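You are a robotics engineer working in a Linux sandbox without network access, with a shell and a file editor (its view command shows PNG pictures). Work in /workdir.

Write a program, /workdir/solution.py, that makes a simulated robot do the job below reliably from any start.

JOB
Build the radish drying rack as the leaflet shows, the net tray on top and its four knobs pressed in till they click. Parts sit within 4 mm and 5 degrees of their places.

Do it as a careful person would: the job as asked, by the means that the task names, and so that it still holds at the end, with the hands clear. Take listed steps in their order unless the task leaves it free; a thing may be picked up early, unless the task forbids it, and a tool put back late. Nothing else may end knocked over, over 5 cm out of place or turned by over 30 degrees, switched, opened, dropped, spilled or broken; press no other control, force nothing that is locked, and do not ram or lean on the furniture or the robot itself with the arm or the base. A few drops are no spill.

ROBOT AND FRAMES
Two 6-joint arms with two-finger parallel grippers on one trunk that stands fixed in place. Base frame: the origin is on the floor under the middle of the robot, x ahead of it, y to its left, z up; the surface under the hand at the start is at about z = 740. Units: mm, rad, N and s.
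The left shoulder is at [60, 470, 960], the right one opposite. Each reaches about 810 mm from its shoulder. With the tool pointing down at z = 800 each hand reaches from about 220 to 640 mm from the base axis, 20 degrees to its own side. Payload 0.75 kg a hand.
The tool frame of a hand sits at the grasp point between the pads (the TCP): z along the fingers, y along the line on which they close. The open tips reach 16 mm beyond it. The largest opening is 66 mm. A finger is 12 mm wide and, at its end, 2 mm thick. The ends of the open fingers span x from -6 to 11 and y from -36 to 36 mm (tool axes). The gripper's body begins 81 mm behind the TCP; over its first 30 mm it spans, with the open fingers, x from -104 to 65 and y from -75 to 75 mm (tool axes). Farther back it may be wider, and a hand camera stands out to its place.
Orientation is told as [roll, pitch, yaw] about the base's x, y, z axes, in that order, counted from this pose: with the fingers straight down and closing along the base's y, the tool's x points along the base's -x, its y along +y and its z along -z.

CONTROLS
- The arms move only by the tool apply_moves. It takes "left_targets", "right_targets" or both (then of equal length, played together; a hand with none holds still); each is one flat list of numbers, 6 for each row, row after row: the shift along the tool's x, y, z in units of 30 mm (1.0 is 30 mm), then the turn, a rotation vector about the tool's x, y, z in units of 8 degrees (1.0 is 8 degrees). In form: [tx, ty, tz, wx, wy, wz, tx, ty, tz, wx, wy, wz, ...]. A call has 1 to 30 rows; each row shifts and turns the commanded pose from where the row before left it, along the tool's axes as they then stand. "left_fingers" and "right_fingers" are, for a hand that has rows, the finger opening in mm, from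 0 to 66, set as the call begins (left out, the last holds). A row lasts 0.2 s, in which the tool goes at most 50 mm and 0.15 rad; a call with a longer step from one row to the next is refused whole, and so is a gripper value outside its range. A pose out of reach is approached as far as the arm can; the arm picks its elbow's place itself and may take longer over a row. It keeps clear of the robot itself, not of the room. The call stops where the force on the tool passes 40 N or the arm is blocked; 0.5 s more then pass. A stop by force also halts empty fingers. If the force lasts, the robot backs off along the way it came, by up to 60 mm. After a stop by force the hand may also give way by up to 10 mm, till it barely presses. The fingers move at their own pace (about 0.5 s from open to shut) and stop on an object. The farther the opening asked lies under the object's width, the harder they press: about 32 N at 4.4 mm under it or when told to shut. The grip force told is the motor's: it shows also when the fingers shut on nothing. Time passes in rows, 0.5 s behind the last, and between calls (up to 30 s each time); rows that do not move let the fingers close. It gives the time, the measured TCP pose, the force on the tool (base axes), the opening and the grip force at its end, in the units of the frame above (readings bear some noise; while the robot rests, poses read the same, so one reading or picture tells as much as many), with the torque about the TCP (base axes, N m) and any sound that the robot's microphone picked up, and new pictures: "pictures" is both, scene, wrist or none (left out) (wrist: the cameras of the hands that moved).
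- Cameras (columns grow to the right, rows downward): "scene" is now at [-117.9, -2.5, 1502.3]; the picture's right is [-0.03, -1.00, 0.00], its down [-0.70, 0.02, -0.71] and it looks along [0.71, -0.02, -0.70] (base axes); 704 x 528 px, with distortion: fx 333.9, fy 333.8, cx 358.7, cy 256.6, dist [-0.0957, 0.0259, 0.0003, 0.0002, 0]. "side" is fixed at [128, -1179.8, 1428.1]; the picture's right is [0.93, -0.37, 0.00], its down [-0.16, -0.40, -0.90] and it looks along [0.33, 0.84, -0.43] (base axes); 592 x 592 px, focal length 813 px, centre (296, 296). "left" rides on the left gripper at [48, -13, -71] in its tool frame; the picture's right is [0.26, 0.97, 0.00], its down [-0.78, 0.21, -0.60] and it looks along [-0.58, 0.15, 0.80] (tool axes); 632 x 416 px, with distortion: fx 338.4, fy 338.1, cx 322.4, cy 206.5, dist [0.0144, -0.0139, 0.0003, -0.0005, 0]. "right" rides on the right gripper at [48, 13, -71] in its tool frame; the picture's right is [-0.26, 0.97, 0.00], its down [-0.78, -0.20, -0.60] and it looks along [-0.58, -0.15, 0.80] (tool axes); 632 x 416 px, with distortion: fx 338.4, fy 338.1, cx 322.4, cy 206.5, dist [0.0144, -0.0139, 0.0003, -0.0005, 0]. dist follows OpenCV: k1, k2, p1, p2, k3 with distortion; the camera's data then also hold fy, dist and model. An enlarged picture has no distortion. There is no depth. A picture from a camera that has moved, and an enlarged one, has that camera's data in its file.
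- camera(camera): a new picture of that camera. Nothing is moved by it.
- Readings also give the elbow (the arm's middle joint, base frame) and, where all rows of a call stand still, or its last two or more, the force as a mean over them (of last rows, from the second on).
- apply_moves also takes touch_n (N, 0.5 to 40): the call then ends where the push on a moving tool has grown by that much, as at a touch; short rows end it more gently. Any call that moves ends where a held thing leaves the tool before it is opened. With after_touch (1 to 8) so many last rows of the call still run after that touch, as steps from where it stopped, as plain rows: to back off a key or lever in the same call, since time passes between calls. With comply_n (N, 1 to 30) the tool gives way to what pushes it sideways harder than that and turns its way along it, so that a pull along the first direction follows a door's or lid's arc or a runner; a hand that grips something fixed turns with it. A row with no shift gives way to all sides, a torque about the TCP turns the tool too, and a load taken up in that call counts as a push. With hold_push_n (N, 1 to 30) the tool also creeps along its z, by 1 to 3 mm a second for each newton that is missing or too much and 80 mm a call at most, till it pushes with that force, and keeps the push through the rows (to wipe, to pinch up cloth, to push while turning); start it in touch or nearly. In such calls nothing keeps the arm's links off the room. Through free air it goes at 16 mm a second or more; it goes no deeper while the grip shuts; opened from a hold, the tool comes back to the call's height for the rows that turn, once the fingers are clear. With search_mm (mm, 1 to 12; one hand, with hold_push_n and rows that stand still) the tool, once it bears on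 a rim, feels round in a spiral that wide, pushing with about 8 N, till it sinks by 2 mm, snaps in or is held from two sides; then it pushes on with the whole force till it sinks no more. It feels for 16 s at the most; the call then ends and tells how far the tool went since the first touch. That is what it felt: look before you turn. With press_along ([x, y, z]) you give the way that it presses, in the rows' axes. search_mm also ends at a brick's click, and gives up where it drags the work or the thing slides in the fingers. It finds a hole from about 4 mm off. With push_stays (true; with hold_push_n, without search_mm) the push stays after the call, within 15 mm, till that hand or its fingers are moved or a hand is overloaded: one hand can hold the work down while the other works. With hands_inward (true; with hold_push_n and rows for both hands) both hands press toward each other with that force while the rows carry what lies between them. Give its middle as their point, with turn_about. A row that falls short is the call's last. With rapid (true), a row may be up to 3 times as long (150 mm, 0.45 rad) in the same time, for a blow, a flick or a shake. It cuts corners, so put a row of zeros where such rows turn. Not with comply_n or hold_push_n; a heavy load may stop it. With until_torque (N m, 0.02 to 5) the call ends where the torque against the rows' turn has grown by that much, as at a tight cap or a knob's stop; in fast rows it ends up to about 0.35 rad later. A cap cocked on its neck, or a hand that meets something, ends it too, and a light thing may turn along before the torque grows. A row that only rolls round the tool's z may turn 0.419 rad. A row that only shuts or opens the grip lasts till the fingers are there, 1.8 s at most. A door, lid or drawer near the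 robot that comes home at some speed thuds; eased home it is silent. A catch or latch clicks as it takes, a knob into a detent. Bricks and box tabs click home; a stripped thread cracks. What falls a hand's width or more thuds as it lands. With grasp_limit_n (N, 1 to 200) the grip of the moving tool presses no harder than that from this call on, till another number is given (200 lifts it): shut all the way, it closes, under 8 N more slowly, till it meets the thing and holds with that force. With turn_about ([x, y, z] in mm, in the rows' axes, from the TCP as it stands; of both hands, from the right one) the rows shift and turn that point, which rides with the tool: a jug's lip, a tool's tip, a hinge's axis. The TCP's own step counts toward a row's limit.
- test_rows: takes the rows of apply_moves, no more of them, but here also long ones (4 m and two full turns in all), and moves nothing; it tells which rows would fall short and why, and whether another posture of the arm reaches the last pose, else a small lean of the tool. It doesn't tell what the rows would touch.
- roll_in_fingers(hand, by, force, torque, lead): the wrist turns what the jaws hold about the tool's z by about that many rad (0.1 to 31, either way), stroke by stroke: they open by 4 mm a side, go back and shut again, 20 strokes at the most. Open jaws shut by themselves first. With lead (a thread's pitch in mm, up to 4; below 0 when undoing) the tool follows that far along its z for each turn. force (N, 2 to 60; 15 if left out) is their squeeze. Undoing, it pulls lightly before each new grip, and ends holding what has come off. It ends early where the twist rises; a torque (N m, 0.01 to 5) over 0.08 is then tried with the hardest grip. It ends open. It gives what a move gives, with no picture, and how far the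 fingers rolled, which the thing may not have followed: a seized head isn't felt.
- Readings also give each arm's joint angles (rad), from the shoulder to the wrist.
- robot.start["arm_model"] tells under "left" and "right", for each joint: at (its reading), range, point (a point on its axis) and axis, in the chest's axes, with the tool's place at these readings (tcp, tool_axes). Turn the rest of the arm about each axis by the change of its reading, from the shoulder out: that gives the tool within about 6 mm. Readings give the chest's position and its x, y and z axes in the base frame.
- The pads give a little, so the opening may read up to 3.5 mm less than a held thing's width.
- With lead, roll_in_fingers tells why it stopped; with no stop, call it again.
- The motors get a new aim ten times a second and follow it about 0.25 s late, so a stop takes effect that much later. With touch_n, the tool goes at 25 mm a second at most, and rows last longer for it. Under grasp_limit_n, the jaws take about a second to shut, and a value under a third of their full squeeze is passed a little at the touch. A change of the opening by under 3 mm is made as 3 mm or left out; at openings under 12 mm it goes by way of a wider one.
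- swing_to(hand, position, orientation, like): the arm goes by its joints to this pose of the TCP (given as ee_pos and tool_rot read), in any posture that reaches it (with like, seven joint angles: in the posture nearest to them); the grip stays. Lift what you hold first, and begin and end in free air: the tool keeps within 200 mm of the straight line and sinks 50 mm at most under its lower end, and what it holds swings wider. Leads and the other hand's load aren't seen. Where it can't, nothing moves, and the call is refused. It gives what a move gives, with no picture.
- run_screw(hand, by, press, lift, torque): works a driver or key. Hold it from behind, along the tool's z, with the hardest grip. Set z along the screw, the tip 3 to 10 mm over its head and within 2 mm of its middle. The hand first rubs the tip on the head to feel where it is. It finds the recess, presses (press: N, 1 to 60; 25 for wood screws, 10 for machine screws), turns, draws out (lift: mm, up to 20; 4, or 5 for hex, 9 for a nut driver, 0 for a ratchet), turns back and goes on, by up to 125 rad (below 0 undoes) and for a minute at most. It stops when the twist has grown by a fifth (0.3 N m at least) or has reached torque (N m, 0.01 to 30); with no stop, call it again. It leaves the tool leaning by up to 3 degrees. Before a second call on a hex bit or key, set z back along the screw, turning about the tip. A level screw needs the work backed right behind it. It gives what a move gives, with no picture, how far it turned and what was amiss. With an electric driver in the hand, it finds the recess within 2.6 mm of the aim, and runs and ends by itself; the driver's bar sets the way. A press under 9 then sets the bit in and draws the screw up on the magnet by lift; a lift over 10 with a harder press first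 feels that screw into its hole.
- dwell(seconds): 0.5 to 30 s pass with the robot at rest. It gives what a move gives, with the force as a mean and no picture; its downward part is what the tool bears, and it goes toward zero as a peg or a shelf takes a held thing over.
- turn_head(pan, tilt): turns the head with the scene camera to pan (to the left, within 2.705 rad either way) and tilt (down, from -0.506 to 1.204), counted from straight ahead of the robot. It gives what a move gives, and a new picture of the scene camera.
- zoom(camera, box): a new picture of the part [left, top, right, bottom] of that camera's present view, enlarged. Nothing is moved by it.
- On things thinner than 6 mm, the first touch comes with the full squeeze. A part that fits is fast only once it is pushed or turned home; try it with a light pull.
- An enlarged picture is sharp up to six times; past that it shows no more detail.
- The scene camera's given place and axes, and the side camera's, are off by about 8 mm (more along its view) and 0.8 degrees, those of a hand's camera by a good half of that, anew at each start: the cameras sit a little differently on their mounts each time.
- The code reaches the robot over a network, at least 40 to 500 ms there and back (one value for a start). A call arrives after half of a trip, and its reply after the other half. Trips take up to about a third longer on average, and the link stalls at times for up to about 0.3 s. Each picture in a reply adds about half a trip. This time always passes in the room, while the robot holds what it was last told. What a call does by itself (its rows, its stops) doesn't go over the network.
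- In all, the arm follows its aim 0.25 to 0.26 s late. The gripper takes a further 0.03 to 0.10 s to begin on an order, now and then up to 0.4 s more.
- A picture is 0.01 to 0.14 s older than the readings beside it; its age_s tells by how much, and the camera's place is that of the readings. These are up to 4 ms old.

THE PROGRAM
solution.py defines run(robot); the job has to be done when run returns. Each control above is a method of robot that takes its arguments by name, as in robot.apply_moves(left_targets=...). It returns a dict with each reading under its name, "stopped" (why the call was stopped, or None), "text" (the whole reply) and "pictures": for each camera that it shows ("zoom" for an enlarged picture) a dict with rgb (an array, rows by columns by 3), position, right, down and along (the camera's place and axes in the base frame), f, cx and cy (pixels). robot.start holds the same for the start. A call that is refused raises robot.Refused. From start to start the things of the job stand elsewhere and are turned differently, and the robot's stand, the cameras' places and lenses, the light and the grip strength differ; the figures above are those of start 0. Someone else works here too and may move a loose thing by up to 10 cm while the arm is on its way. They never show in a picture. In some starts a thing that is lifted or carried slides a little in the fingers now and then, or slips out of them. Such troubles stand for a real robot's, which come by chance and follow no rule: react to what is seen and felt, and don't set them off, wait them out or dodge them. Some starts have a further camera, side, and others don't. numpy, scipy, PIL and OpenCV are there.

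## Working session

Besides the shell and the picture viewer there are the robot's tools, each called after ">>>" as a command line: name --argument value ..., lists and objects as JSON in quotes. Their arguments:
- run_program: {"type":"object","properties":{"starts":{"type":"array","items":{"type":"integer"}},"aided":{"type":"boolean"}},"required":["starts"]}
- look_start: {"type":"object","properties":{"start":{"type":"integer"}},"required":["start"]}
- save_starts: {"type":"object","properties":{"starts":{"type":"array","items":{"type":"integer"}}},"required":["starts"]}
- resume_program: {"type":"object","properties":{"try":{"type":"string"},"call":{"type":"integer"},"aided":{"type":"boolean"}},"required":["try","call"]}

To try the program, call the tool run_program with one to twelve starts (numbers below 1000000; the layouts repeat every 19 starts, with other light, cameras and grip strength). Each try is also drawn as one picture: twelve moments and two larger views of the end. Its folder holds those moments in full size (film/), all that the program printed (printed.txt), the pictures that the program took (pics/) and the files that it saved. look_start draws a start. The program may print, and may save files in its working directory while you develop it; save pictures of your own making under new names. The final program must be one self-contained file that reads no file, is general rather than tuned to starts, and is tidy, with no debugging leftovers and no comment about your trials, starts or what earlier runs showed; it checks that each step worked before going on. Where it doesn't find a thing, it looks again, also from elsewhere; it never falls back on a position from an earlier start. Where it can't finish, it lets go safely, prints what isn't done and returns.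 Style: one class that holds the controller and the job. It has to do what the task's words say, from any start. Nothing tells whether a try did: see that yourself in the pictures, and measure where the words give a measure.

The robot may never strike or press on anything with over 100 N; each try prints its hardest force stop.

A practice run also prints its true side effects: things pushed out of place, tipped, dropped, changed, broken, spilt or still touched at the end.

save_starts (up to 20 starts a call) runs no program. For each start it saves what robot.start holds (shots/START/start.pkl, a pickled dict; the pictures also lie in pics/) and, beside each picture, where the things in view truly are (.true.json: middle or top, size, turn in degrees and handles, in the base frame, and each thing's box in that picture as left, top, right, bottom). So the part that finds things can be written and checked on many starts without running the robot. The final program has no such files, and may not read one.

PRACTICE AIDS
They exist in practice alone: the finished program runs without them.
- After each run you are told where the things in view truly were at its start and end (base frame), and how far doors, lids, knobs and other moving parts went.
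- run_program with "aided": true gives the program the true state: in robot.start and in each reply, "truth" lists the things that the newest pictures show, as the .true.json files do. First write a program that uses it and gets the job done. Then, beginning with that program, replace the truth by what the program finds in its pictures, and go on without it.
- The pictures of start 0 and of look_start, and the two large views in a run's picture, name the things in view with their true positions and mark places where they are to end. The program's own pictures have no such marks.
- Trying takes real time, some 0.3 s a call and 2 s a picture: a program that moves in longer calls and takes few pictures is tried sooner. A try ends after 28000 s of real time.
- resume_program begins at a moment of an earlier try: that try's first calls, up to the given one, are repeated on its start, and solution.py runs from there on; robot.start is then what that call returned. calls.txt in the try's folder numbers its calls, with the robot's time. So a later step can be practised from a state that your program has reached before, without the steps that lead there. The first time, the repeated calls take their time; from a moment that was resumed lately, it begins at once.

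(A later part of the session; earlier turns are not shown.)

>>> run_program --starts '[176,177,178,179,180,181,182,183,184,185,186,187]'

```text
start 176: the program ran to its end; ended at 1752 s after 788 calls; force stops 0; side effects: none; picture: runs/093_start176/film.png
truly, at the start (base frame, mm): drip tray middle [561.0, 43.0, 756.0], turned -137.0 degrees; slatted tray middle [538.0, 455.0, 756.0], turned -13.0 degrees; net tray middle [471.0, -414.0, 756.0], turned 139.0 degrees; bamboo post middle [416.0, 251.0, 785.0], turned -98.0 degrees; bamboo post middle [438.0, -170.0, 785.0], turned -91.0 degrees; bamboo post middle [463.0, 244.0, 785.0], turned -98.0 degrees; bamboo post middle [486.0, -172.0, 785.0], turned -91.0 degrees; bamboo post middle [511.0, 237.0, 785.0], turned -98.0 degrees; bamboo post middle [534.0, -173.0, 785.0], turned -91.0 degrees; bamboo post middle [559.0, 231.0, 785.0], turned -98.0 degrees; bamboo post middle [582.0, -174.0, 785.0], turned -91.0 degrees; corner knob middle [370.0, 65.0, 752.0], turned 165.0 degrees; corner knob middle [290.0, -85.0, 752.0], turned -62.0 degrees; corner knob middle [334.0, 133.0, 752.0], turned 135.0 degrees; corner knob middle [375.0, -34.0, 752.0], turned 54.0 degrees; peg board middle [440.0, 247.0, 748.0], turned -98.0 degrees
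truly, at the end (base frame, mm): drip tray middle [474.0, 16.0, 756.0], turned -90.0 degrees; slatted tray middle [473.0, 17.0, 846.0], turned -90.0 degrees; net tray middle [473.0, 16.0, 936.0], turned 90.0 degrees; bamboo post middle [542.0, 126.0, 801.0], turned -105.0 degrees; bamboo post middle [541.0, -94.0, 801.0], turned -79.0 degrees; bamboo post middle [406.0, 127.0, 801.0], turned -105.0 degrees; bamboo post middle [405.0, -94.0, 801.0], turned -80.0 degrees; bamboo post middle [542.0, 127.0, 891.0], turned -91.0 degrees; bamboo post middle [541.0, -94.0, 891.0], turned -73.0 degrees; bamboo post middle [406.0, 127.0, 891.0], turned -105.0 degrees; bamboo post middle [405.0, -93.0, 891.0], turned -105.0 degrees; corner knob middle [405.0, -93.0, 957.0], turned 154.0 degrees; corner knob middle [541.0, -94.0, 957.0], turned -96.0 degrees; corner knob middle [542.0, 126.0, 957.0], turned 79.0 degrees; corner knob middle [406.0, 127.0, 957.0], turned 109.0 degrees
The rack is built and its four knobs have clicked.

start 177: the program ran to its end; ended at 1296 s after 767 calls; force stops 0; side effects: none; picture: runs/093_start177/film.png
truly, at the start (base frame, mm): drip tray middle [564.0, 6.0, 756.0], turned 1.0 degrees; slatted tray middle [486.0, 343.0, 756.0], turned 165.0 degrees; net tray middle [536.0, -404.0, 756.0], turned 177.0 degrees; bamboo post middle [496.0, 160.0, 785.0], turned -79.0 degrees; bamboo post middle [506.0, -231.0, 785.0], turned -93.0 degrees; bamboo post middle [543.0, 169.0, 785.0], turned -79.0 degrees; bamboo post middle [554.0, -233.0, 785.0], turned -93.0 degrees; bamboo post middle [590.0, 178.0, 785.0], turned -79.0 degrees; bamboo post middle [602.0, -235.0, 785.0], turned -93.0 degrees; bamboo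 post middle [637.0, 187.0, 785.0], turned -79.0 degrees; bamboo post middle [650.0, -237.0, 785.0], turned -93.0 degrees; corner knob middle [376.0, -67.0, 752.0], turned -49.0 degrees; corner knob middle [465.0, -133.0, 752.0], turned 38.0 degrees; corner knob middle [339.0, 174.0, 752.0], turned 123.0 degrees; corner knob middle [359.0, -383.0, 752.0], turned 83.0 degrees; peg board middle [530.0, -232.0, 748.0], turned -93.0 degrees
truly, at the end (base frame, mm): drip tray middle [445.0, -42.0, 756.0], turned 88.0 degrees; slatted tray middle [445.0, -42.0, 846.0], turned 88.0 degrees; net tray middle [445.0, -42.0, 936.0], turned -92.0 degrees; bamboo post middle [518.0, 66.0, 801.0], turned -107.0 degrees; bamboo post middle [509.0, -154.0, 801.0], turned -92.0 degrees; bamboo post middle [381.0, 71.0, 801.0], turned -122.0 degrees; bamboo post middle [373.0, -149.0, 801.0], turned -75.0 degrees; bamboo post middle [518.0, 65.0, 891.0], turned -93.0 degrees; bamboo post middle [509.0, -155.0, 891.0], turned -92.0 degrees; bamboo post middle [382.0, 71.0, 891.0], turned -106.0 degrees; bamboo post middle [373.0, -149.0, 891.0], turned -77.0 degrees; corner knob middle [509.0, -154.0, 957.0], turned -81.0 degrees; corner knob middle [373.0, -149.0, 957.0], turned -164.0 degrees; corner knob middle [518.0, 65.0, 957.0], turned 89.0 degrees; corner knob middle [382.0, 71.0, 957.0], turned -155.0 degrees
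The rack is built and its four knobs have clicked.

start 178: the program ran to its end; ended at 1295 s after 754 calls; force stops 0; side effects: none; picture: runs/093_start178/film.png
truly, at the start (base frame, mm): drip tray middle [499.0, 20.0, 756.0], turned -73.0 degrees; slatted tray middle [492.0, 481.0, 756.0], turned -138.0 degrees; net tray middle [548.0, -322.0, 756.0], turned 175.0 degrees; bamboo post middle [428.0, 212.0, 785.0], turned -85.0 degrees; bamboo post middle [436.0, -167.0, 785.0], turned -90.0 degrees; bamboo post middle [476.0, 216.0, 785.0], turned -85.0 degrees; bamboo post middle [484.0, -167.0, 785.0], turned -90.0 degrees; bamboo post middle [523.0, 220.0, 785.0], turned -85.0 degrees; bamboo post middle [532.0, -167.0, 785.0], turned -90.0 degrees; bamboo post middle [571.0, 224.0, 785.0], turned -85.0 degrees; bamboo post middle [580.0, -167.0, 785.0], turned -90.0 degrees; corner knob middle [349.0, 36.0, 752.0], turned -54.0 degrees; corner knob middle [311.0, -253.0, 752.0], turned 125.0 degrees; corner knob middle [342.0, 265.0, 752.0], turned 12.0 degrees; corner knob middle [677.0, -108.0, 752.0], turned -157.0 degrees; peg board middle [452.0, 214.0, 748.0], turned -85.0 degrees
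truly, at the end (base frame, mm): drip tray middle [463.0, 21.0, 756.0], turned -90.0 degrees; slatted tray middle [462.0, 21.0, 846.0], turned 90.0 degrees; net tray middle [463.0, 21.0, 936.0], turned -90.0 degrees; bamboo post middle [530.0, 131.0, 801.0], turned -87.0 degrees; bamboo post middle [531.0, -89.0, 801.0], turned -90.0 degrees; bamboo post middle [530.0, 131.0, 891.0], turned -90.0 degrees; bamboo post middle [395.0, -89.0, 801.0], turned -74.0 degrees; bamboo post middle [394.0, 131.0, 891.0], turned -105.0 degrees; bamboo post middle [531.0, -89.0, 891.0], turned -89.0 degrees; bamboo post middle [395.0, -89.0, 891.0], turned -120.0 degrees; bamboo post middle [394.0, 131.0, 801.0], turned -122.0 degrees; corner knob middle [531.0, -88.0, 957.0], turned -102.0 degrees; corner knob middle [394.0, 131.0, 957.0], turned -142.0 degrees; corner knob middle [530.0, 132.0, 957.0], turned 91.0 degrees; corner knob middle [395.0, -89.0, 957.0], turned 177.0 degrees
The rack is built and its four knobs have clicked.

start 179: the program ran to its end; ended at 1212 s after 706 calls; force stops 0; side effects: none; picture: runs/093_start179/film.png
truly, at the start (base frame, mm): drip tray middle [495.0, 68.0, 756.0], turned 143.0 degrees; slatted tray middle [621.0, 443.0, 756.0], turned -12.0 degrees; net tray middle [436.0, -367.0, 756.0], turned 29.0 degrees; bamboo post middle [448.0, 281.0, 785.0], turned -91.0 degrees; bamboo post middle [459.0, -111.0, 785.0], turned -89.0 degrees; bamboo post middle [496.0, 280.0, 785.0], turned -91.0 degrees; bamboo post middle [507.0, -111.0, 785.0], turned -89.0 degrees; bamboo post middle [544.0, 279.0, 785.0], turned -91.0 degrees; bamboo post middle [555.0, -110.0, 785.0], turned -89.0 degrees; bamboo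 post middle [592.0, 278.0, 785.0], turned -91.0 degrees; bamboo post middle [603.0, -109.0, 785.0], turned -89.0 degrees; corner knob middle [299.0, 353.0, 752.0], turned -80.0 degrees; corner knob middle [346.0, -203.0, 752.0], turned -167.0 degrees; corner knob middle [306.0, 175.0, 752.0], turned 73.0 degrees; corner knob middle [459.0, -186.0, 752.0], turned -1.0 degrees; peg board middle [483.0, -111.0, 748.0], turned -89.0 degrees
truly, at the end (base frame, mm): drip tray middle [435.0, 71.0, 756.0], turned 92.0 degrees; slatted tray middle [435.0, 71.0, 846.0], turned -88.0 degrees; net tray middle [434.0, 71.0, 936.0], turned 92.0 degrees; bamboo post middle [499.0, 184.0, 801.0], turned -104.0 degrees; bamboo post middle [506.0, -36.0, 801.0], turned -87.0 degrees; bamboo post middle [363.0, 179.0, 801.0], turned -118.0 degrees; bamboo post middle [371.0, -41.0, 801.0], turned -76.0 degrees; bamboo post middle [499.0, 183.0, 891.0], turned -88.0 degrees; bamboo post middle [506.0, -36.0, 891.0], turned -73.0 degrees; bamboo post middle [363.0, 179.0, 891.0], turned -118.0 degrees; bamboo post middle [371.0, -41.0, 891.0], turned -72.0 degrees; corner knob middle [498.0, 183.0, 957.0], turned 94.0 degrees; corner knob middle [506.0, -36.0, 957.0], turned -93.0 degrees; corner knob middle [363.0, 179.0, 957.0], turned 103.0 degrees; corner knob middle [370.0, -41.0, 957.0], turned -72.0 degrees
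The rack is built and its four knobs have clicked.

start 180: the program ran to its end; ended at 1370 s after 789 calls; force stops 0; side effects: none; picture: runs/093_start180/film.png
truly, at the start (base frame, mm): drip tray middle [577.0, 93.0, 756.0], turned -57.0 degrees; slatted tray middle [632.0, 495.0, 756.0], turned -110.0 degrees; net tray middle [467.0, -363.0, 756.0], turned -23.0 degrees; bamboo post middle [476.0, 291.0, 785.0], turned -93.0 degrees; bamboo post middle [419.0, -148.0, 785.0], turned -90.0 degrees; bamboo post middle [524.0, 288.0, 785.0], turned -93.0 degrees; bamboo post middle [467.0, -148.0, 785.0], turned -90.0 degrees; bamboo post middle [572.0, 285.0, 785.0], turned -93.0 degrees; bamboo post middle [515.0, -148.0, 785.0], turned -90.0 degrees; bamboo post middle [620.0, 283.0, 785.0], turned -93.0 degrees; bamboo post middle [563.0, -148.0, 785.0], turned -90.0 degrees; corner knob middle [343.0, 202.0, 752.0], turned -173.0 degrees; corner knob middle [322.0, -28.0, 752.0], turned -67.0 degrees; corner knob middle [440.0, 473.0, 752.0], turned -164.0 degrees; corner knob middle [400.0, -26.0, 752.0], turned -110.0 degrees; peg board middle [500.0, 290.0, 748.0], turned -93.0 degrees
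truly, at the end (base frame, mm): drip tray middle [455.0, 32.0, 756.0], turned -88.0 degrees; slatted tray middle [455.0, 32.0, 846.0], turned -88.0 degrees; net tray middle [455.0, 33.0, 936.0], turned -88.0 degrees; bamboo post middle [519.0, 145.0, 801.0], turned -104.0 degrees; bamboo post middle [527.0, -75.0, 801.0], turned -88.0 degrees; bamboo post middle [383.0, 140.0, 801.0], turned -118.0 degrees; bamboo post middle [390.0, -80.0, 801.0], turned -72.0 degrees; bamboo post middle [519.0, 145.0, 891.0], turned -104.0 degrees; bamboo post middle [527.0, -75.0, 891.0], turned -87.0 degrees; bamboo post middle [383.0, 140.0, 891.0], turned -118.0 degrees; bamboo post middle [391.0, -80.0, 891.0], turned -102.0 degrees; corner knob middle [384.0, 140.0, 957.0], turned 102.0 degrees; corner knob middle [391.0, -80.0, 957.0], turned 116.0 degrees; corner knob middle [519.0, 145.0, 957.0], turned 101.0 degrees; corner knob middle [527.0, -75.0, 957.0], turned 152.0 degrees
The rack is built and its four knobs have clicked.

start 181: the program ran to its end; ended at 1455 s after 789 calls; force stops 0; side effects: none; picture: runs/093_start181/film.png
truly, at the start (base frame, mm): drip tray middle [459.0, -74.0, 756.0], turned 88.0 degrees; slatted tray middle [449.0, 397.0, 756.0], turned -11.0 degrees; net tray middle [482.0, -506.0, 756.0], turned -113.0 degrees; bamboo post middle [499.0, 179.0, 785.0], turned -85.0 degrees; bamboo post middle [398.0, -270.0, 785.0], turned -84.0 degrees; bamboo post middle [547.0, 183.0, 785.0], turned -85.0 degrees; bamboo post middle [446.0, -265.0, 785.0], turned -84.0 degrees; bamboo post middle [595.0, 187.0, 785.0], turned -85.0 degrees; bamboo post middle [493.0, -259.0, 785.0], turned -84.0 degrees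; bamboo post middle [643.0, 191.0, 785.0], turned -85.0 degrees; bamboo post middle [541.0, -254.0, 785.0], turned -84.0 degrees; corner knob middle [341.0, -54.0, 752.0], turned -74.0 degrees; corner knob middle [300.0, 69.0, 752.0], turned 6.0 degrees; corner knob middle [386.0, 101.0, 752.0], turned -109.0 degrees; corner knob middle [298.0, -107.0, 752.0], turned -98.0 degrees; peg board middle [422.0, -267.0, 748.0], turned -84.0 degrees
truly, at the end (base frame, mm): drip tray middle [461.0, -18.0, 756.0], turned 90.0 degrees; slatted tray middle [460.0, -18.0, 846.0], turned -90.0 degrees; net tray middle [460.0, -19.0, 936.0], turned -90.0 degrees; bamboo post middle [528.0, 92.0, 801.0], turned -75.0 degrees; bamboo post middle [529.0, -128.0, 801.0], turned -90.0 degrees; bamboo post middle [392.0, 91.0, 801.0], turned -119.0 degrees; bamboo post middle [393.0, -129.0, 801.0], turned -76.0 degrees; bamboo post middle [527.0, 92.0, 891.0], turned -90.0 degrees; bamboo post middle [529.0, -128.0, 891.0], turned -76.0 degrees; bamboo post middle [391.0, 91.0, 891.0], turned -102.0 degrees; bamboo post middle [393.0, -129.0, 891.0], turned -60.0 degrees; corner knob middle [392.0, 91.0, 957.0], turned 80.0 degrees; corner knob middle [393.0, -129.0, 957.0], turned -177.0 degrees; corner knob middle [528.0, 92.0, 957.0], turned 83.0 degrees; corner knob middle [529.0, -128.0, 957.0], turned -92.0 degrees
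The rack is built and its four knobs have clicked.

start 182: the program ran to its end; ended at 1719 s after 836 calls; force stops 0; side effects: none; picture: runs/093_start182/film.png
truly, at the start (base frame, mm): drip tray middle [513.0, -101.0, 756.0], turned -80.0 degrees; slatted tray middle [587.0, 263.0, 756.0], turned -165.0 degrees; net tray middle [438.0, -535.0, 756.0], turned 87.0 degrees; bamboo post middle [356.0, 71.0, 785.0], turned -90.0 degrees; bamboo post middle [386.0, -317.0, 785.0], turned -90.0 degrees; bamboo post middle [404.0, 71.0, 785.0], turned -90.0 degrees; bamboo post middle [434.0, -317.0, 785.0], turned -90.0 degrees; bamboo post middle [452.0, 71.0, 785.0], turned -90.0 degrees; bamboo post middle [482.0, -317.0, 785.0], turned -90.0 degrees; bamboo post middle [500.0, 71.0, 785.0], turned -90.0 degrees; bamboo post middle [530.0, -317.0, 785.0], turned -90.0 degrees; corner knob middle [353.0, -14.0, 752.0], turned 24.0 degrees; corner knob middle [306.0, -111.0, 752.0], turned -44.0 degrees; corner knob middle [369.0, 276.0, 752.0], turned -77.0 degrees; corner knob middle [341.0, -248.0, 752.0], turned 97.0 degrees; peg board middle [380.0, 71.0, 748.0], turned -90.0 degrees
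truly, at the end (base frame, mm): drip tray middle [472.0, -115.0, 756.0], turned -89.0 degrees; slatted tray middle [472.0, -115.0, 846.0], turned 91.0 degrees; net tray middle [471.0, -115.0, 936.0], turned -89.0 degrees; bamboo post middle [538.0, -4.0, 801.0], turned -73.0 degrees; bamboo post middle [542.0, -224.0, 801.0], turned -89.0 degrees; bamboo post middle [402.0, -6.0, 801.0], turned -90.0 degrees; bamboo post middle [405.0, -226.0, 801.0], turned -74.0 degrees; bamboo post middle [538.0, -4.0, 891.0], turned -105.0 degrees; bamboo post middle [541.0, -224.0, 891.0], turned -89.0 degrees; bamboo post middle [402.0, -6.0, 891.0], turned -120.0 degrees; bamboo post middle [405.0, -226.0, 891.0], turned -74.0 degrees; corner knob middle [541.0, -224.0, 957.0], turned -108.0 degrees; corner knob middle [402.0, -6.0, 957.0], turned 149.0 degrees; corner knob middle [538.0, -4.0, 957.0], turned 99.0 degrees; corner knob middle [405.0, -226.0, 957.0], turned -57.0 degrees; peg board middle [407.0, -318.0, 748.0], turned -90.0 degrees
The rack is built and its four knobs have clicked.

start 183: the program ran to its end; ended at 1453 s after 863 calls; force stops 0; side effects: none; picture: runs/093_start183/film.png
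truly, at the start (base frame, mm): drip tray middle [554.0, 58.0, 756.0], turned 20.0 degrees; slatted tray middle [488.0, 468.0, 756.0], turned -138.0 degrees; net tray middle [510.0, -428.0, 756.0], turned 83.0 degrees; bamboo post middle [448.0, 216.0, 785.0], turned -91.0 degrees; bamboo post middle [488.0, -159.0, 785.0], turned -105.0 degrees; bamboo post middle [496.0, 215.0, 785.0], turned -91.0 degrees; bamboo post middle [534.0, -172.0, 785.0], turned -105.0 degrees; bamboo post middle [544.0, 215.0, 785.0], turned -91.0 degrees; bamboo post middle [581.0, -184.0, 785.0], turned -105.0 degrees; bamboo post middle [592.0, 214.0, 785.0], turned -91.0 degrees; bamboo post middle [627.0, -197.0, 785.0], turned -105.0 degrees; corner knob middle [651.0, 250.0, 752.0], turned -25.0 degrees; corner knob middle [347.0, -258.0, 752.0], turned -161.0 degrees; corner knob middle [310.0, -2.0, 752.0], turned -83.0 degrees; corner knob middle [359.0, -20.0, 752.0], turned -113.0 degrees; peg board middle [472.0, 216.0, 748.0], turned -91.0 degrees
truly, at the end (base frame, mm): drip tray middle [470.0, 20.0, 756.0], turned 2.0 degrees; slatted tray middle [470.0, 19.0, 846.0], turned -179.0 degrees; net tray middle [470.0, 19.0, 936.0], turned -178.0 degrees; bamboo post middle [358.0, 85.0, 801.0], turned -46.0 degrees; bamboo post middle [581.0, -46.0, 801.0], turned -43.0 degrees; bamboo post middle [578.0, 90.0, 801.0], turned -88.0 degrees; bamboo post middle [361.0, -51.0, 801.0], turned -73.0 degrees; bamboo post middle [578.0, 90.0, 891.0], turned -87.0 degrees; bamboo post middle [581.0, -46.0, 891.0], turned -87.0 degrees; bamboo post middle [358.0, 84.0, 891.0], turned -106.0 degrees; bamboo post middle [362.0, -52.0, 891.0], turned -72.0 degrees; corner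 knob middle [578.0, 90.0, 957.0], turned 93.0 degrees; corner knob middle [581.0, -46.0, 957.0], turned -98.0 degrees; corner knob middle [358.0, 84.0, 957.0], turned -151.0 degrees; corner knob middle [361.0, -52.0, 957.0], turned -143.0 degrees
The rack is built and its four knobs have clicked.

start 184: the program ran to its end; ended at 2532 s after 1606 calls; force stops 0; side effects: none; picture: runs/093_start184/film.png
truly, at the start (base frame, mm): drip tray middle [587.0, 186.0, 756.0], turned 72.0 degrees; slatted tray middle [509.0, 619.0, 756.0], turned 51.0 degrees; net tray middle [499.0, -182.0, 756.0], turned 110.0 degrees; bamboo post middle [407.0, 413.0, 785.0], turned -88.0 degrees; bamboo post middle [427.0, -1.0, 785.0], turned -90.0 degrees; bamboo post middle [455.0, 414.0, 785.0], turned -88.0 degrees; bamboo post middle [475.0, -1.0, 785.0], turned -90.0 degrees; bamboo post middle [503.0, 416.0, 785.0], turned -88.0 degrees; bamboo post middle [523.0, 0.0, 785.0], turned -90.0 degrees; bamboo post middle [551.0, 417.0, 785.0], turned -88.0 degrees; bamboo post middle [571.0, 0.0, 785.0], turned -90.0 degrees; corner knob middle [350.0, 77.0, 752.0], turned -30.0 degrees; corner knob middle [329.0, -95.0, 752.0], turned -7.0 degrees; corner knob middle [405.0, 137.0, 752.0], turned 145.0 degrees; corner knob middle [327.0, 282.0, 752.0], turned 155.0 degrees; peg board middle [451.0, -1.0, 748.0], turned -90.0 degrees
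truly, at the end (base frame, mm): drip tray middle [444.0, 186.0, 756.0], turned 89.0 degrees; slatted tray middle [444.0, 185.0, 846.0], turned -91.0 degrees; net tray middle [444.0, 185.0, 936.0], turned 89.0 degrees; bamboo post middle [510.0, 74.0, 891.0], turned 179.0 degrees; bamboo post middle [510.0, 75.0, 801.0], turned -135.0 degrees; bamboo post middle [374.0, 76.0, 891.0], turned -135.0 degrees; bamboo post middle [374.0, 77.0, 801.0], turned -75.0 degrees; bamboo post middle [514.0, 294.0, 801.0], turned 149.0 degrees; bamboo post middle [514.0, 294.0, 891.0], turned -58.0 degrees; bamboo post middle [378.0, 296.0, 801.0], turned -107.0 degrees; bamboo post middle [378.0, 296.0, 891.0], turned -76.0 degrees; corner knob middle [374.0, 76.0, 957.0], turned -132.0 degrees; corner knob middle [807.0, 74.0, 752.0], turned -44.0 degrees; corner knob middle [510.0, 74.0, 957.0], turned -170.0 degrees; corner knob middle [514.0, 294.0, 957.0], turned 31.0 degrees; peg board middle [433.0, 413.0, 748.0], turned -88.0 degrees
Not done: knobs (a knob is out of reach).

start 185: the program ran to its end; ended at 1668 s after 853 calls; force stops 0; side effects: none; picture: runs/093_start185/film.png
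truly, at the start (base frame, mm): drip tray middle [597.0, 70.0, 756.0], turned -161.0 degrees; slatted tray middle [511.0, 414.0, 756.0], turned 4.0 degrees; net tray middle [483.0, -294.0, 756.0], turned 32.0 degrees; bamboo post middle [420.0, 271.0, 785.0], turned -91.0 degrees; bamboo post middle [436.0, -117.0, 785.0], turned -90.0 degrees; bamboo post middle [468.0, 271.0, 785.0], turned -91.0 degrees; bamboo post middle [484.0, -117.0, 785.0], turned -90.0 degrees; bamboo post middle [516.0, 270.0, 785.0], turned -91.0 degrees; bamboo post middle [532.0, -117.0, 785.0], turned -90.0 degrees; bamboo post middle [564.0, 269.0, 785.0], turned -91.0 degrees; bamboo post middle [580.0, -117.0, 785.0], turned -90.0 degrees; corner knob middle [341.0, 27.0, 752.0], turned -84.0 degrees; corner knob middle [389.0, -37.0, 752.0], turned -20.0 degrees; corner knob middle [671.0, 263.0, 752.0], turned -179.0 degrees; corner knob middle [312.0, -51.0, 752.0], turned 130.0 degrees; peg board middle [460.0, -117.0, 748.0], turned -90.0 degrees
truly, at the end (base frame, mm): drip tray middle [444.0, 121.0, 756.0], turned -178.0 degrees; slatted tray middle [444.0, 120.0, 846.0], turned 2.0 degrees; net tray middle [444.0, 120.0, 936.0], turned 2.0 degrees; bamboo post middle [552.0, 192.0, 801.0], turned -134.0 degrees; bamboo post middle [556.0, 56.0, 801.0], turned -88.0 degrees; bamboo post middle [332.0, 185.0, 801.0], turned -103.0 degrees; bamboo post middle [336.0, 49.0, 801.0], turned -58.0 degrees; bamboo post middle [552.0, 192.0, 891.0], turned -86.0 degrees; bamboo post middle [556.0, 56.0, 891.0], turned -28.0 degrees; bamboo post middle [332.0, 185.0, 891.0], turned -88.0 degrees; bamboo post middle [336.0, 49.0, 891.0], turned -59.0 degrees; corner knob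 middle [552.0, 192.0, 957.0], turned 110.0 degrees; corner knob middle [556.0, 56.0, 957.0], turned -92.0 degrees; corner knob middle [332.0, 185.0, 957.0], turned 74.0 degrees; corner knob middle [336.0, 49.0, 957.0], turned -77.0 degrees
The rack is built and its four knobs have clicked.

start 186: the program ran to its end; ended at 1681 s after 813 calls; force stops 0; side effects: none; picture: runs/093_start186/film.png
truly, at the start (base frame, mm): drip tray middle [558.0, -129.0, 756.0], turned -179.0 degrees; slatted tray middle [537.0, 290.0, 756.0], turned 34.0 degrees; net tray middle [525.0, -495.0, 756.0], turned 141.0 degrees; bamboo post middle [489.0, 88.0, 785.0], turned -85.0 degrees; bamboo post middle [404.0, -269.0, 785.0], turned -94.0 degrees; bamboo post middle [537.0, 93.0, 785.0], turned -85.0 degrees; bamboo post middle [452.0, -273.0, 785.0], turned -94.0 degrees; bamboo post middle [584.0, 97.0, 785.0], turned -85.0 degrees; bamboo post middle [500.0, -276.0, 785.0], turned -94.0 degrees; bamboo post middle [632.0, 101.0, 785.0], turned -85.0 degrees; bamboo post middle [548.0, -279.0, 785.0], turned -94.0 degrees; corner knob middle [363.0, -80.0, 752.0], turned -37.0 degrees; corner knob middle [397.0, -133.0, 752.0], turned -94.0 degrees; corner knob middle [331.0, 20.0, 752.0], turned -68.0 degrees; corner knob middle [307.0, -41.0, 752.0], turned 90.0 degrees; peg board middle [428.0, -271.0, 748.0], turned -94.0 degrees
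truly, at the end (base frame, mm): drip tray middle [489.0, -81.0, 756.0], turned 106.0 degrees; slatted tray middle [488.0, -81.0, 846.0], turned -74.0 degrees; net tray middle [488.0, -81.0, 936.0], turned -74.0 degrees; bamboo post middle [523.0, 43.0, 801.0], turned -134.0 degrees; bamboo post middle [585.0, -167.0, 801.0], turned -27.0 degrees; bamboo post middle [392.0, 5.0, 801.0], turned -104.0 degrees; bamboo post middle [454.0, -206.0, 801.0], turned -74.0 degrees; bamboo post middle [523.0, 44.0, 891.0], turned -89.0 degrees; bamboo post middle [584.0, -168.0, 891.0], turned -91.0 degrees; bamboo post middle [392.0, 5.0, 891.0], turned -104.0 degrees; bamboo post middle [454.0, -206.0, 891.0], turned -85.0 degrees; corner knob middle [522.0, 43.0, 957.0], turned 102.0 degrees; corner knob middle [584.0, -168.0, 957.0], turned -103.0 degrees; corner knob middle [392.0, 5.0, 957.0], turned 76.0 degrees; corner knob middle [453.0, -206.0, 957.0], turned -125.0 degrees
The rack is built and its four knobs have clicked.

start 187: the program ran to its end; ended at 1621 s after 877 calls; force stops 0; side effects: none; picture: runs/093_start187/film.png
truly, at the start (base frame, mm): drip tray middle [519.0, 190.0, 756.0], turned 175.0 degrees; slatted tray middle [560.0, 572.0, 756.0], turned -165.0 degrees; net tray middle [450.0, -271.0, 756.0], turned 133.0 degrees; bamboo post middle [386.0, 327.0, 785.0], turned -90.0 degrees; bamboo post middle [399.0, -78.0, 785.0], turned -92.0 degrees; bamboo post middle [434.0, 327.0, 785.0], turned -90.0 degrees; bamboo post middle [447.0, -80.0, 785.0], turned -92.0 degrees; bamboo post middle [482.0, 327.0, 785.0], turned -90.0 degrees; bamboo post middle [495.0, -81.0, 785.0], turned -92.0 degrees; bamboo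 post middle [530.0, 327.0, 785.0], turned -90.0 degrees; bamboo post middle [542.0, -83.0, 785.0], turned -92.0 degrees; corner knob middle [257.0, 218.0, 752.0], turned 42.0 degrees; corner knob middle [532.0, 22.0, 752.0], turned -24.0 degrees; corner knob middle [625.0, 344.0, 752.0], turned -64.0 degrees; corner knob middle [302.0, 103.0, 752.0], turned -167.0 degrees; peg board middle [423.0, -79.0, 748.0], turned -92.0 degrees
truly, at the end (base frame, mm): drip tray middle [446.0, 115.0, 756.0], turned -104.0 degrees; slatted tray middle [446.0, 115.0, 846.0], turned 76.0 degrees; net tray middle [446.0, 115.0, 936.0], turned -104.0 degrees; bamboo post middle [538.0, 205.0, 801.0], turned -104.0 degrees; bamboo post middle [486.0, -8.0, 801.0], turned -73.0 degrees; bamboo post middle [406.0, 238.0, 801.0], turned -104.0 degrees; bamboo post middle [354.0, 24.0, 801.0], turned -62.0 degrees; bamboo post middle [538.0, 206.0, 891.0], turned -104.0 degrees; bamboo post middle [486.0, -8.0, 891.0], turned -87.0 degrees; bamboo post middle [406.0, 238.0, 891.0], turned -103.0 degrees; bamboo post middle [353.0, 24.0, 891.0], turned -89.0 degrees; corner knob middle [353.0, 24.0, 957.0], turned -169.0 degrees; corner knob middle [406.0, 238.0, 957.0], turned 111.0 degrees; corner knob middle [485.0, -8.0, 957.0], turned 109.0 degrees; corner knob middle [538.0, 205.0, 957.0], turned 124.0 degrees; peg board middle [410.0, 328.0, 748.0], turned -90.0 degrees
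The rack is built and its four knobs have clicked.
```

```bash
cd /workdir; md5sum solution.py my/final_v2.py; ls runs | tail -15; ls runs/093_start184; wc -l runs/093_start184/*.txt; cat runs/093_start184/printed.txt
```

```text
925a69ede572372a43cb4bdca3c1bde1  solution.py
925a69ede572372a43cb4bdca3c1bde1  my/final_v2.py
091_start174
091_start175
092_start172
093_start176
093_start177
093_start178
093_start179
093_start180
093_start181
093_start182
093_start183
093_start184
093_start185
093_start186
093_start187
calls.txt
film
film.png
pics
printed.txt
solution.py
 1606 runs/093_start184/calls.txt
    1 runs/093_start184/printed.txt
 1607 total
Not done: knobs (a knob is out of reach).
```

View /workdir/runs/093_start184/film.png

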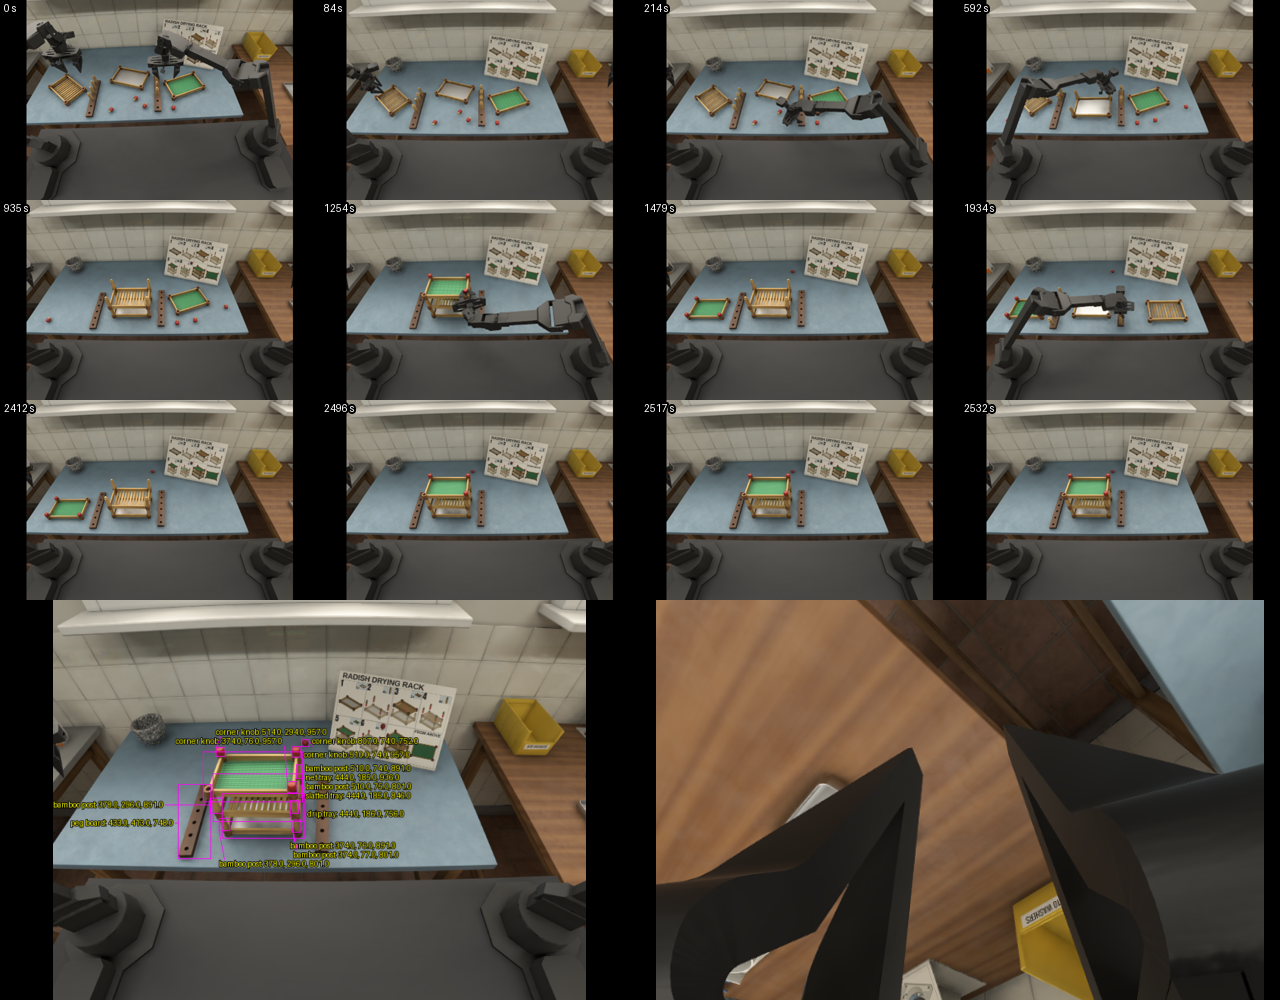

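```bash
cd /workdir; head -3 runs/093_start184/calls.txt | cut -c1-300; awk '{print}' runs/093_start184/calls.txt | sed -n 740,900p | cut -c1-170
```

```text
1 3.0 s apply_moves
2 9.3 s apply_moves
3 10.4 s turn_head
740 1292.7 s apply_moves
741 1294.5 s apply_moves
742 1295.6 s apply_moves
743 1296.5 s apply_moves
744 1298.3 s apply_moves
745 1305.3 s apply_moves
746 1306.1 s apply_moves
747 1307.2 s apply_moves
748 1308.6 s apply_moves
749 1310.0 s apply_moves
750 1310.8 s apply_moves
751 1311.6 s apply_moves
752 1312.4 s apply_moves
753 1314.5 s apply_moves
754 1315.5 s apply_moves
755 1316.7 s apply_moves
756 1318.3 s apply_moves
757 1319.1 s apply_moves
758 1335.8 s apply_moves
759 1341.0 s apply_moves
760 1346.7 s apply_moves
761 1347.5 s apply_moves
762 1348.7 s apply_moves
763 1349.5 s apply_moves
764 1350.5 s apply_moves
765 1351.5 s apply_moves
766 1352.3 s apply_moves
767 1353.1 s apply_moves
768 1353.9 s apply_moves
769 1354.8 s apply_moves
770 1355.9 s apply_moves
771 1356.9 s apply_moves
772 1357.9 s apply_moves
773 1358.9 s apply_moves
774 1359.9 s apply_moves
775 1366.7 s apply_moves
776 1373.1 s apply_moves
777 1373.9 s apply_moves
778 1375.2 s apply_moves
779 1376.0 s apply_moves
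780 1377.0 s apply_moves
781 1377.8 s apply_moves
782 1378.6 s apply_moves
783 1379.4 s apply_moves
784 1380.2 s apply_moves
785 1381.0 s apply_moves
786 1382.2 s apply_moves
787 1383.0 s apply_moves
788 1383.9 s apply_moves
789 1384.7 s apply_moves
790 1385.5 s apply_moves
791 1386.3 s apply_moves
792 1387.1 s apply_moves
793 1387.9 s apply_moves
794 1388.7 s apply_moves
795 1389.9 s apply_moves
796 1391.2 s apply_moves
797 1392.8 s apply_moves
798 1393.6 s apply_moves
799 1400.6 s apply_moves
800 1402.9 s apply_moves
801 1404.0 s turn_head
802 1404.1 s zoom
803 1404.3 s zoom
804 1404.4 s zoom
805 1410.1 s turn_head
806 1410.3 s zoom
807 1410.5 s zoom
808 1410.6 s zoom
809 1416.6 s turn_head
810 1416.8 s zoom
811 1416.9 s zoom
812 1417.1 s zoom
813 1423.0 s turn_head
814 1423.2 s zoom
815 1423.4 s zoom
816 1423.5 s zoom
817 1435.4 s apply_moves
818 1436.2 s apply_moves
819 1437.7 s apply_moves
820 1438.9 s apply_moves
821 1439.7 s apply_moves
822 1440.9 s apply_moves
823 1442.0 s apply_moves
824 1443.0 s apply_moves
825 1444.6 s apply_moves
826 1445.4 s apply_moves
827 1452.4 s apply_moves
828 1456.6 s apply_moves
829 1457.4 s apply_moves
830 1458.4 s apply_moves
831 1459.2 s apply_moves
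832 1460.2 s apply_moves
833 1461.2 s apply_moves
834 1462.0 s apply_moves
835 1462.9 s apply_moves
836 1463.7 s apply_moves
837 1464.5 s apply_moves
838 1465.3 s apply_moves
839 1466.1 s apply_moves
840 1466.9 s apply_moves
841 1467.8 s apply_moves
842 1469.2 s apply_moves
843 1470.4 s apply_moves
844 1472.0 s apply_moves
845 1472.8 s apply_moves
846 1477.6 s apply_moves
847 1478.7 s turn_head
848 1478.8 s zoom
849 1479.0 s zoom
850 1479.1 s zoom
851 1490.6 s apply_moves
852 1491.4 s apply_moves
853 1492.8 s apply_moves
854 1494.0 s apply_moves
855 1495.2 s apply_moves
856 1496.2 s apply_moves
857 1497.3 s apply_moves
858 1498.9 s apply_moves
859 1499.7 s apply_moves
860 1506.7 s apply_moves
861 1508.9 s apply_moves
862 1509.7 s apply_moves
863 1510.8 s apply_moves
864 1511.6 s apply_moves
865 1512.6 s apply_moves
866 1513.6 s apply_moves
867 1514.4 s apply_moves
868 1515.2 s apply_moves
869 1516.1 s apply_moves
870 1516.9 s apply_moves
871 1517.7 s apply_moves
872 1518.8 s apply_moves
873 1519.7 s apply_moves
874 1520.5 s apply_moves
875 1521.3 s apply_moves
876 1522.1 s apply_moves
877 1522.9 s apply_moves
878 1523.7 s apply_moves
879 1524.7 s apply_moves
880 1525.6 s apply_moves
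881 1528.4 s apply_moves
882 1529.2 s apply_moves
883 1530.5 s apply_moves
884 1532.2 s apply_moves
885 1533.0 s apply_moves
886 1540.3 s apply_moves
887 1542.5 s apply_moves
888 1543.3 s apply_moves
889 1544.8 s apply_moves
890 1546.0 s apply_moves
891 1546.9 s apply_moves
892 1548.1 s apply_moves
893 1549.1 s apply_moves
894 1550.1 s apply_moves
895 1551.7 s apply_moves
896 1552.5 s apply_moves
897 1557.0 s apply_moves
898 1557.8 s apply_moves
899 1558.9 s apply_moves
900 1559.7 s apply_moves
```

```bash
cd /workdir; for d in runs/093_start*; do echo "$d calls=$(wc -l < $d/calls.txt) printed: $(cat $d/printed.txt | tr '\n' ' ' | cut -c1-120)"; grep -i -c -E "left the|slip|thud|leaves" $d/calls.txt; done; ls runs/093_start184/pics | wc -l; ls runs/093_start184/pics | head; cat my/m1.py
```

```text
runs/093_start176 calls=788 printed: The rack is built and its four knobs have clicked. 
0
runs/093_start177 calls=767 printed: The rack is built and its four knobs have clicked. 
0
runs/093_start178 calls=754 printed: The rack is built and its four knobs have clicked. 
0
runs/093_start179 calls=706 printed: The rack is built and its four knobs have clicked. 
0
runs/093_start180 calls=789 printed: The rack is built and its four knobs have clicked. 
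0
runs/093_start181 calls=789 printed: The rack is built and its four knobs have clicked. 
0
runs/093_start182 calls=836 printed: The rack is built and its four knobs have clicked. 
0
runs/093_start183 calls=863 printed: The rack is built and its four knobs have clicked. 
0
runs/093_start184 calls=1606 printed: Not done: knobs (a knob is out of reach). 
0
runs/093_start185 calls=853 printed: The rack is built and its four knobs have clicked. 
0
runs/093_start186 calls=813 printed: The rack is built and its four knobs have clicked. 
0
runs/093_start187 calls=877 printed: The rack is built and its four knobs have clicked. 
0
748
000_left.json
000_left.png
000_right.json
000_right.png
000_scene.json
000_scene.png
000_side.json
000_side.png
004_scene.json
004_scene.png
# montage of a try's own pictures: RUN out n0 n1 [cols]
import sys,glob,cv2,numpy as np,os
d,out,n0,n1=sys.argv[1],sys.argv[2],int(sys.argv[3]),int(sys.argv[4]);cols=int(sys.argv[5]) if len(sys.argv)>5 else 4
fs=sorted((int(os.path.basename(f).split('_')[0]),f) for f in glob.glob(f'/workdir/runs/{d}/pics/*.png'))
ims=[]
for n,f in fs:
    if n0<=n<=n1:
        im=cv2.resize(cv2.imread(f),(1400//cols,1400//cols*2//3),interpolation=cv2.INTER_AREA);cv2.putText(im,os.path.basename(f)[:-4],(4,16),0,.55,(0,255,255),2);ims.append(im)
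while len(ims)%cols: ims.append(ims[0]*0)
cv2.imwrite(out,np.vstack([np.hstack(ims[i:i+cols]) for i in range(0,len(ims),cols)]))
```

```bash
cd /workdir; sed -n 610,740p runs/093_start184/calls.txt | awk '{printf "%s:%s:%s  ", $1,$2,substr($4,1,5)}'; echo; ls runs/093_start184/pics/*.png | xargs -n1 basename | sort -n | awk -F_ '$1>=620 && $1<=820' | tr '\n' ' '; python my/m1.py 093_start184 /tmp/m184a.png 640 760 5; python -c "
import cv2;print(cv2.imread('/tmp/m184a.png').shape)"
```

```text
610:1069.5:apply  611:1070.3:apply  612:1071.1:apply  613:1071.9:apply  614:1073.1:apply  615:1074.3:apply  616:1076.0:apply  617:1076.8:apply  618:1083.9:apply  619:1086.5:apply  620:1087.3:apply  621:1088.8:apply  622:1090.8:apply  623:1091.6:apply  624:1092.4:apply  625:1093.2:apply  626:1094.0:apply  627:1094.8:apply  628:1095.7:apply  629:1096.7:apply  630:1098.7:apply  631:1099.7:apply  632:1100.7:apply  633:1102.3:apply  634:1108.5:apply  635:1109.3:apply  636:1118.9:apply  637:1123.1:apply  638:1126.9:apply  639:1127.8:apply  640:1129.1:apply  641:1130.1:apply  642:1131.4:apply  643:1132.2:apply  644:1133.0:apply  645:1133.9:apply  646:1135.7:apply  647:1136.7:apply  648:1137.7:apply  649:1139.3:apply  650:1140.2:apply  651:1147.0:apply  652:1148.8:apply  653:1153.3:apply  654:1154.1:apply  655:1155.5:apply  656:1156.3:apply  657:1157.3:apply  658:1158.2:apply  659:1159.0:apply  660:1159.8:apply  661:1160.6:apply  662:1161.9:apply  663:1162.8:apply  664:1163.6:apply  665:1164.4:apply  666:1165.2:apply  667:1166.0:apply  668:1166.8:apply  669:1168.0:apply  670:1169.2:apply  671:1170.9:apply  672:1171.7:apply  673:1179.0:apply  674:1180.6:apply  675:1186.7:apply  676:1187.5:apply  677:1188.8:apply  678:1190.8:apply  679:1191.6:apply  680:1192.5:apply  681:1193.3:apply  682:1194.1:apply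  683:1194.9:apply  684:1195.7:apply  685:1196.5:apply  686:1198.2:apply  687:1199.2:apply  688:1201.0:apply  689:1201.9:apply  690:1208.5:apply  691:1213.9:apply  692:1214.7:apply  693:1216.1:apply  694:1217.3:apply  695:1218.5:apply  696:1219.3:apply  697:1220.1:apply  698:1220.9:apply  699:1223.2:apply  700:1224.2:apply  701:1225.2:apply  702:1226.8:apply  703:1227.6:apply  704:1234.5:apply  705:1237.5:apply  706:1244.0:apply  707:1244.8:apply  708:1246.2:apply  709:1247.0:apply  710:1248.0:apply  711:1248.9:apply  712:1249.7:apply  713:1250.5:apply  714:1251.3:apply  715:1252.7:apply  716:1253.5:apply  717:1254.3:apply  718:1255.2:apply  719:1256.0:apply  720:1256.8:apply  721:1257.6:apply  722:1258.4:apply  723:1259.2:apply  724:1260.4:apply  725:1262.5:apply  726:1264.1:apply  727:1265.0:apply  728:1272.2:apply  729:1276.9:apply  730:1282.7:apply  731:1283.6:apply  732:1285.0:apply  733:1287.0:apply  734:1287.9:apply  735:1288.7:apply  736:1289.5:apply  737:1290.3:apply  738:1291.1:apply  739:1291.9:apply  740:1292.7:apply  
620_right.png 623_scene.png 624_zoom.png 625_zoom.png 626_zoom.png 628_left.png 639_left.png 643_left.png 650_left.png 662_left.png 665_left.png 680_left.png 684_right.png 696_right.png 700_right.png 707_right.png 718_right.png 722_left.png 739_right.png 750_right.png 754_right.png 761_right.png 775_right.png 779_left.png 795_left.png 805_left.png 810_left.png 818_left.png (558, 1400, 3)
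```

View /tmp/m184a.png

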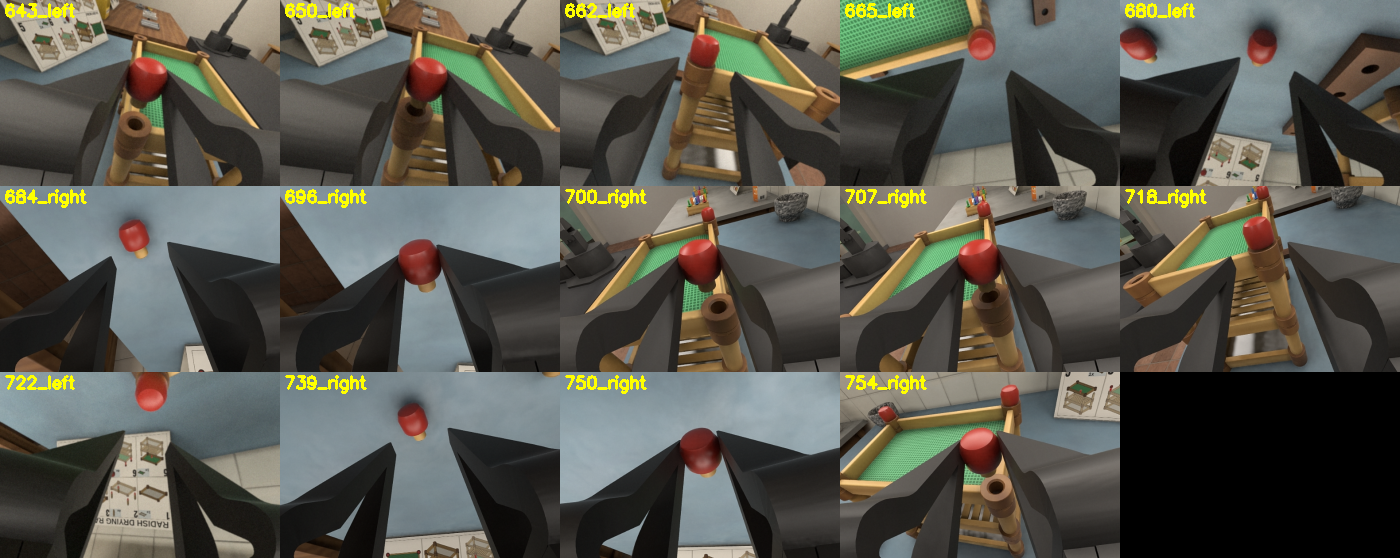

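```bash
cd /workdir; python my/m1.py 093_start184 /tmp/m184b.png 761 880 5; ls runs/093_start184/pics/*.png | xargs -n1 basename | sort -n | awk -F_ '$1>=761 && $1<=900' | tr '\n' ' '
```

```text
761_right.png 775_right.png 779_left.png 795_left.png 805_left.png 810_left.png 818_left.png 826_left.png 834_left.png 847_left.png 850_scene.png 851_zoom.png 852_zoom.png 853_zoom.png 854_scene.png 855_zoom.png 856_zoom.png 857_zoom.png 858_scene.png 859_zoom.png 860_zoom.png 861_zoom.png 862_scene.png 863_zoom.png 864_zoom.png 865_zoom.png 867_left.png 875_left.png 878_left.png 894_left.png 896_scene.png 897_zoom.png 898_zoom.png 899_zoom.png 
```

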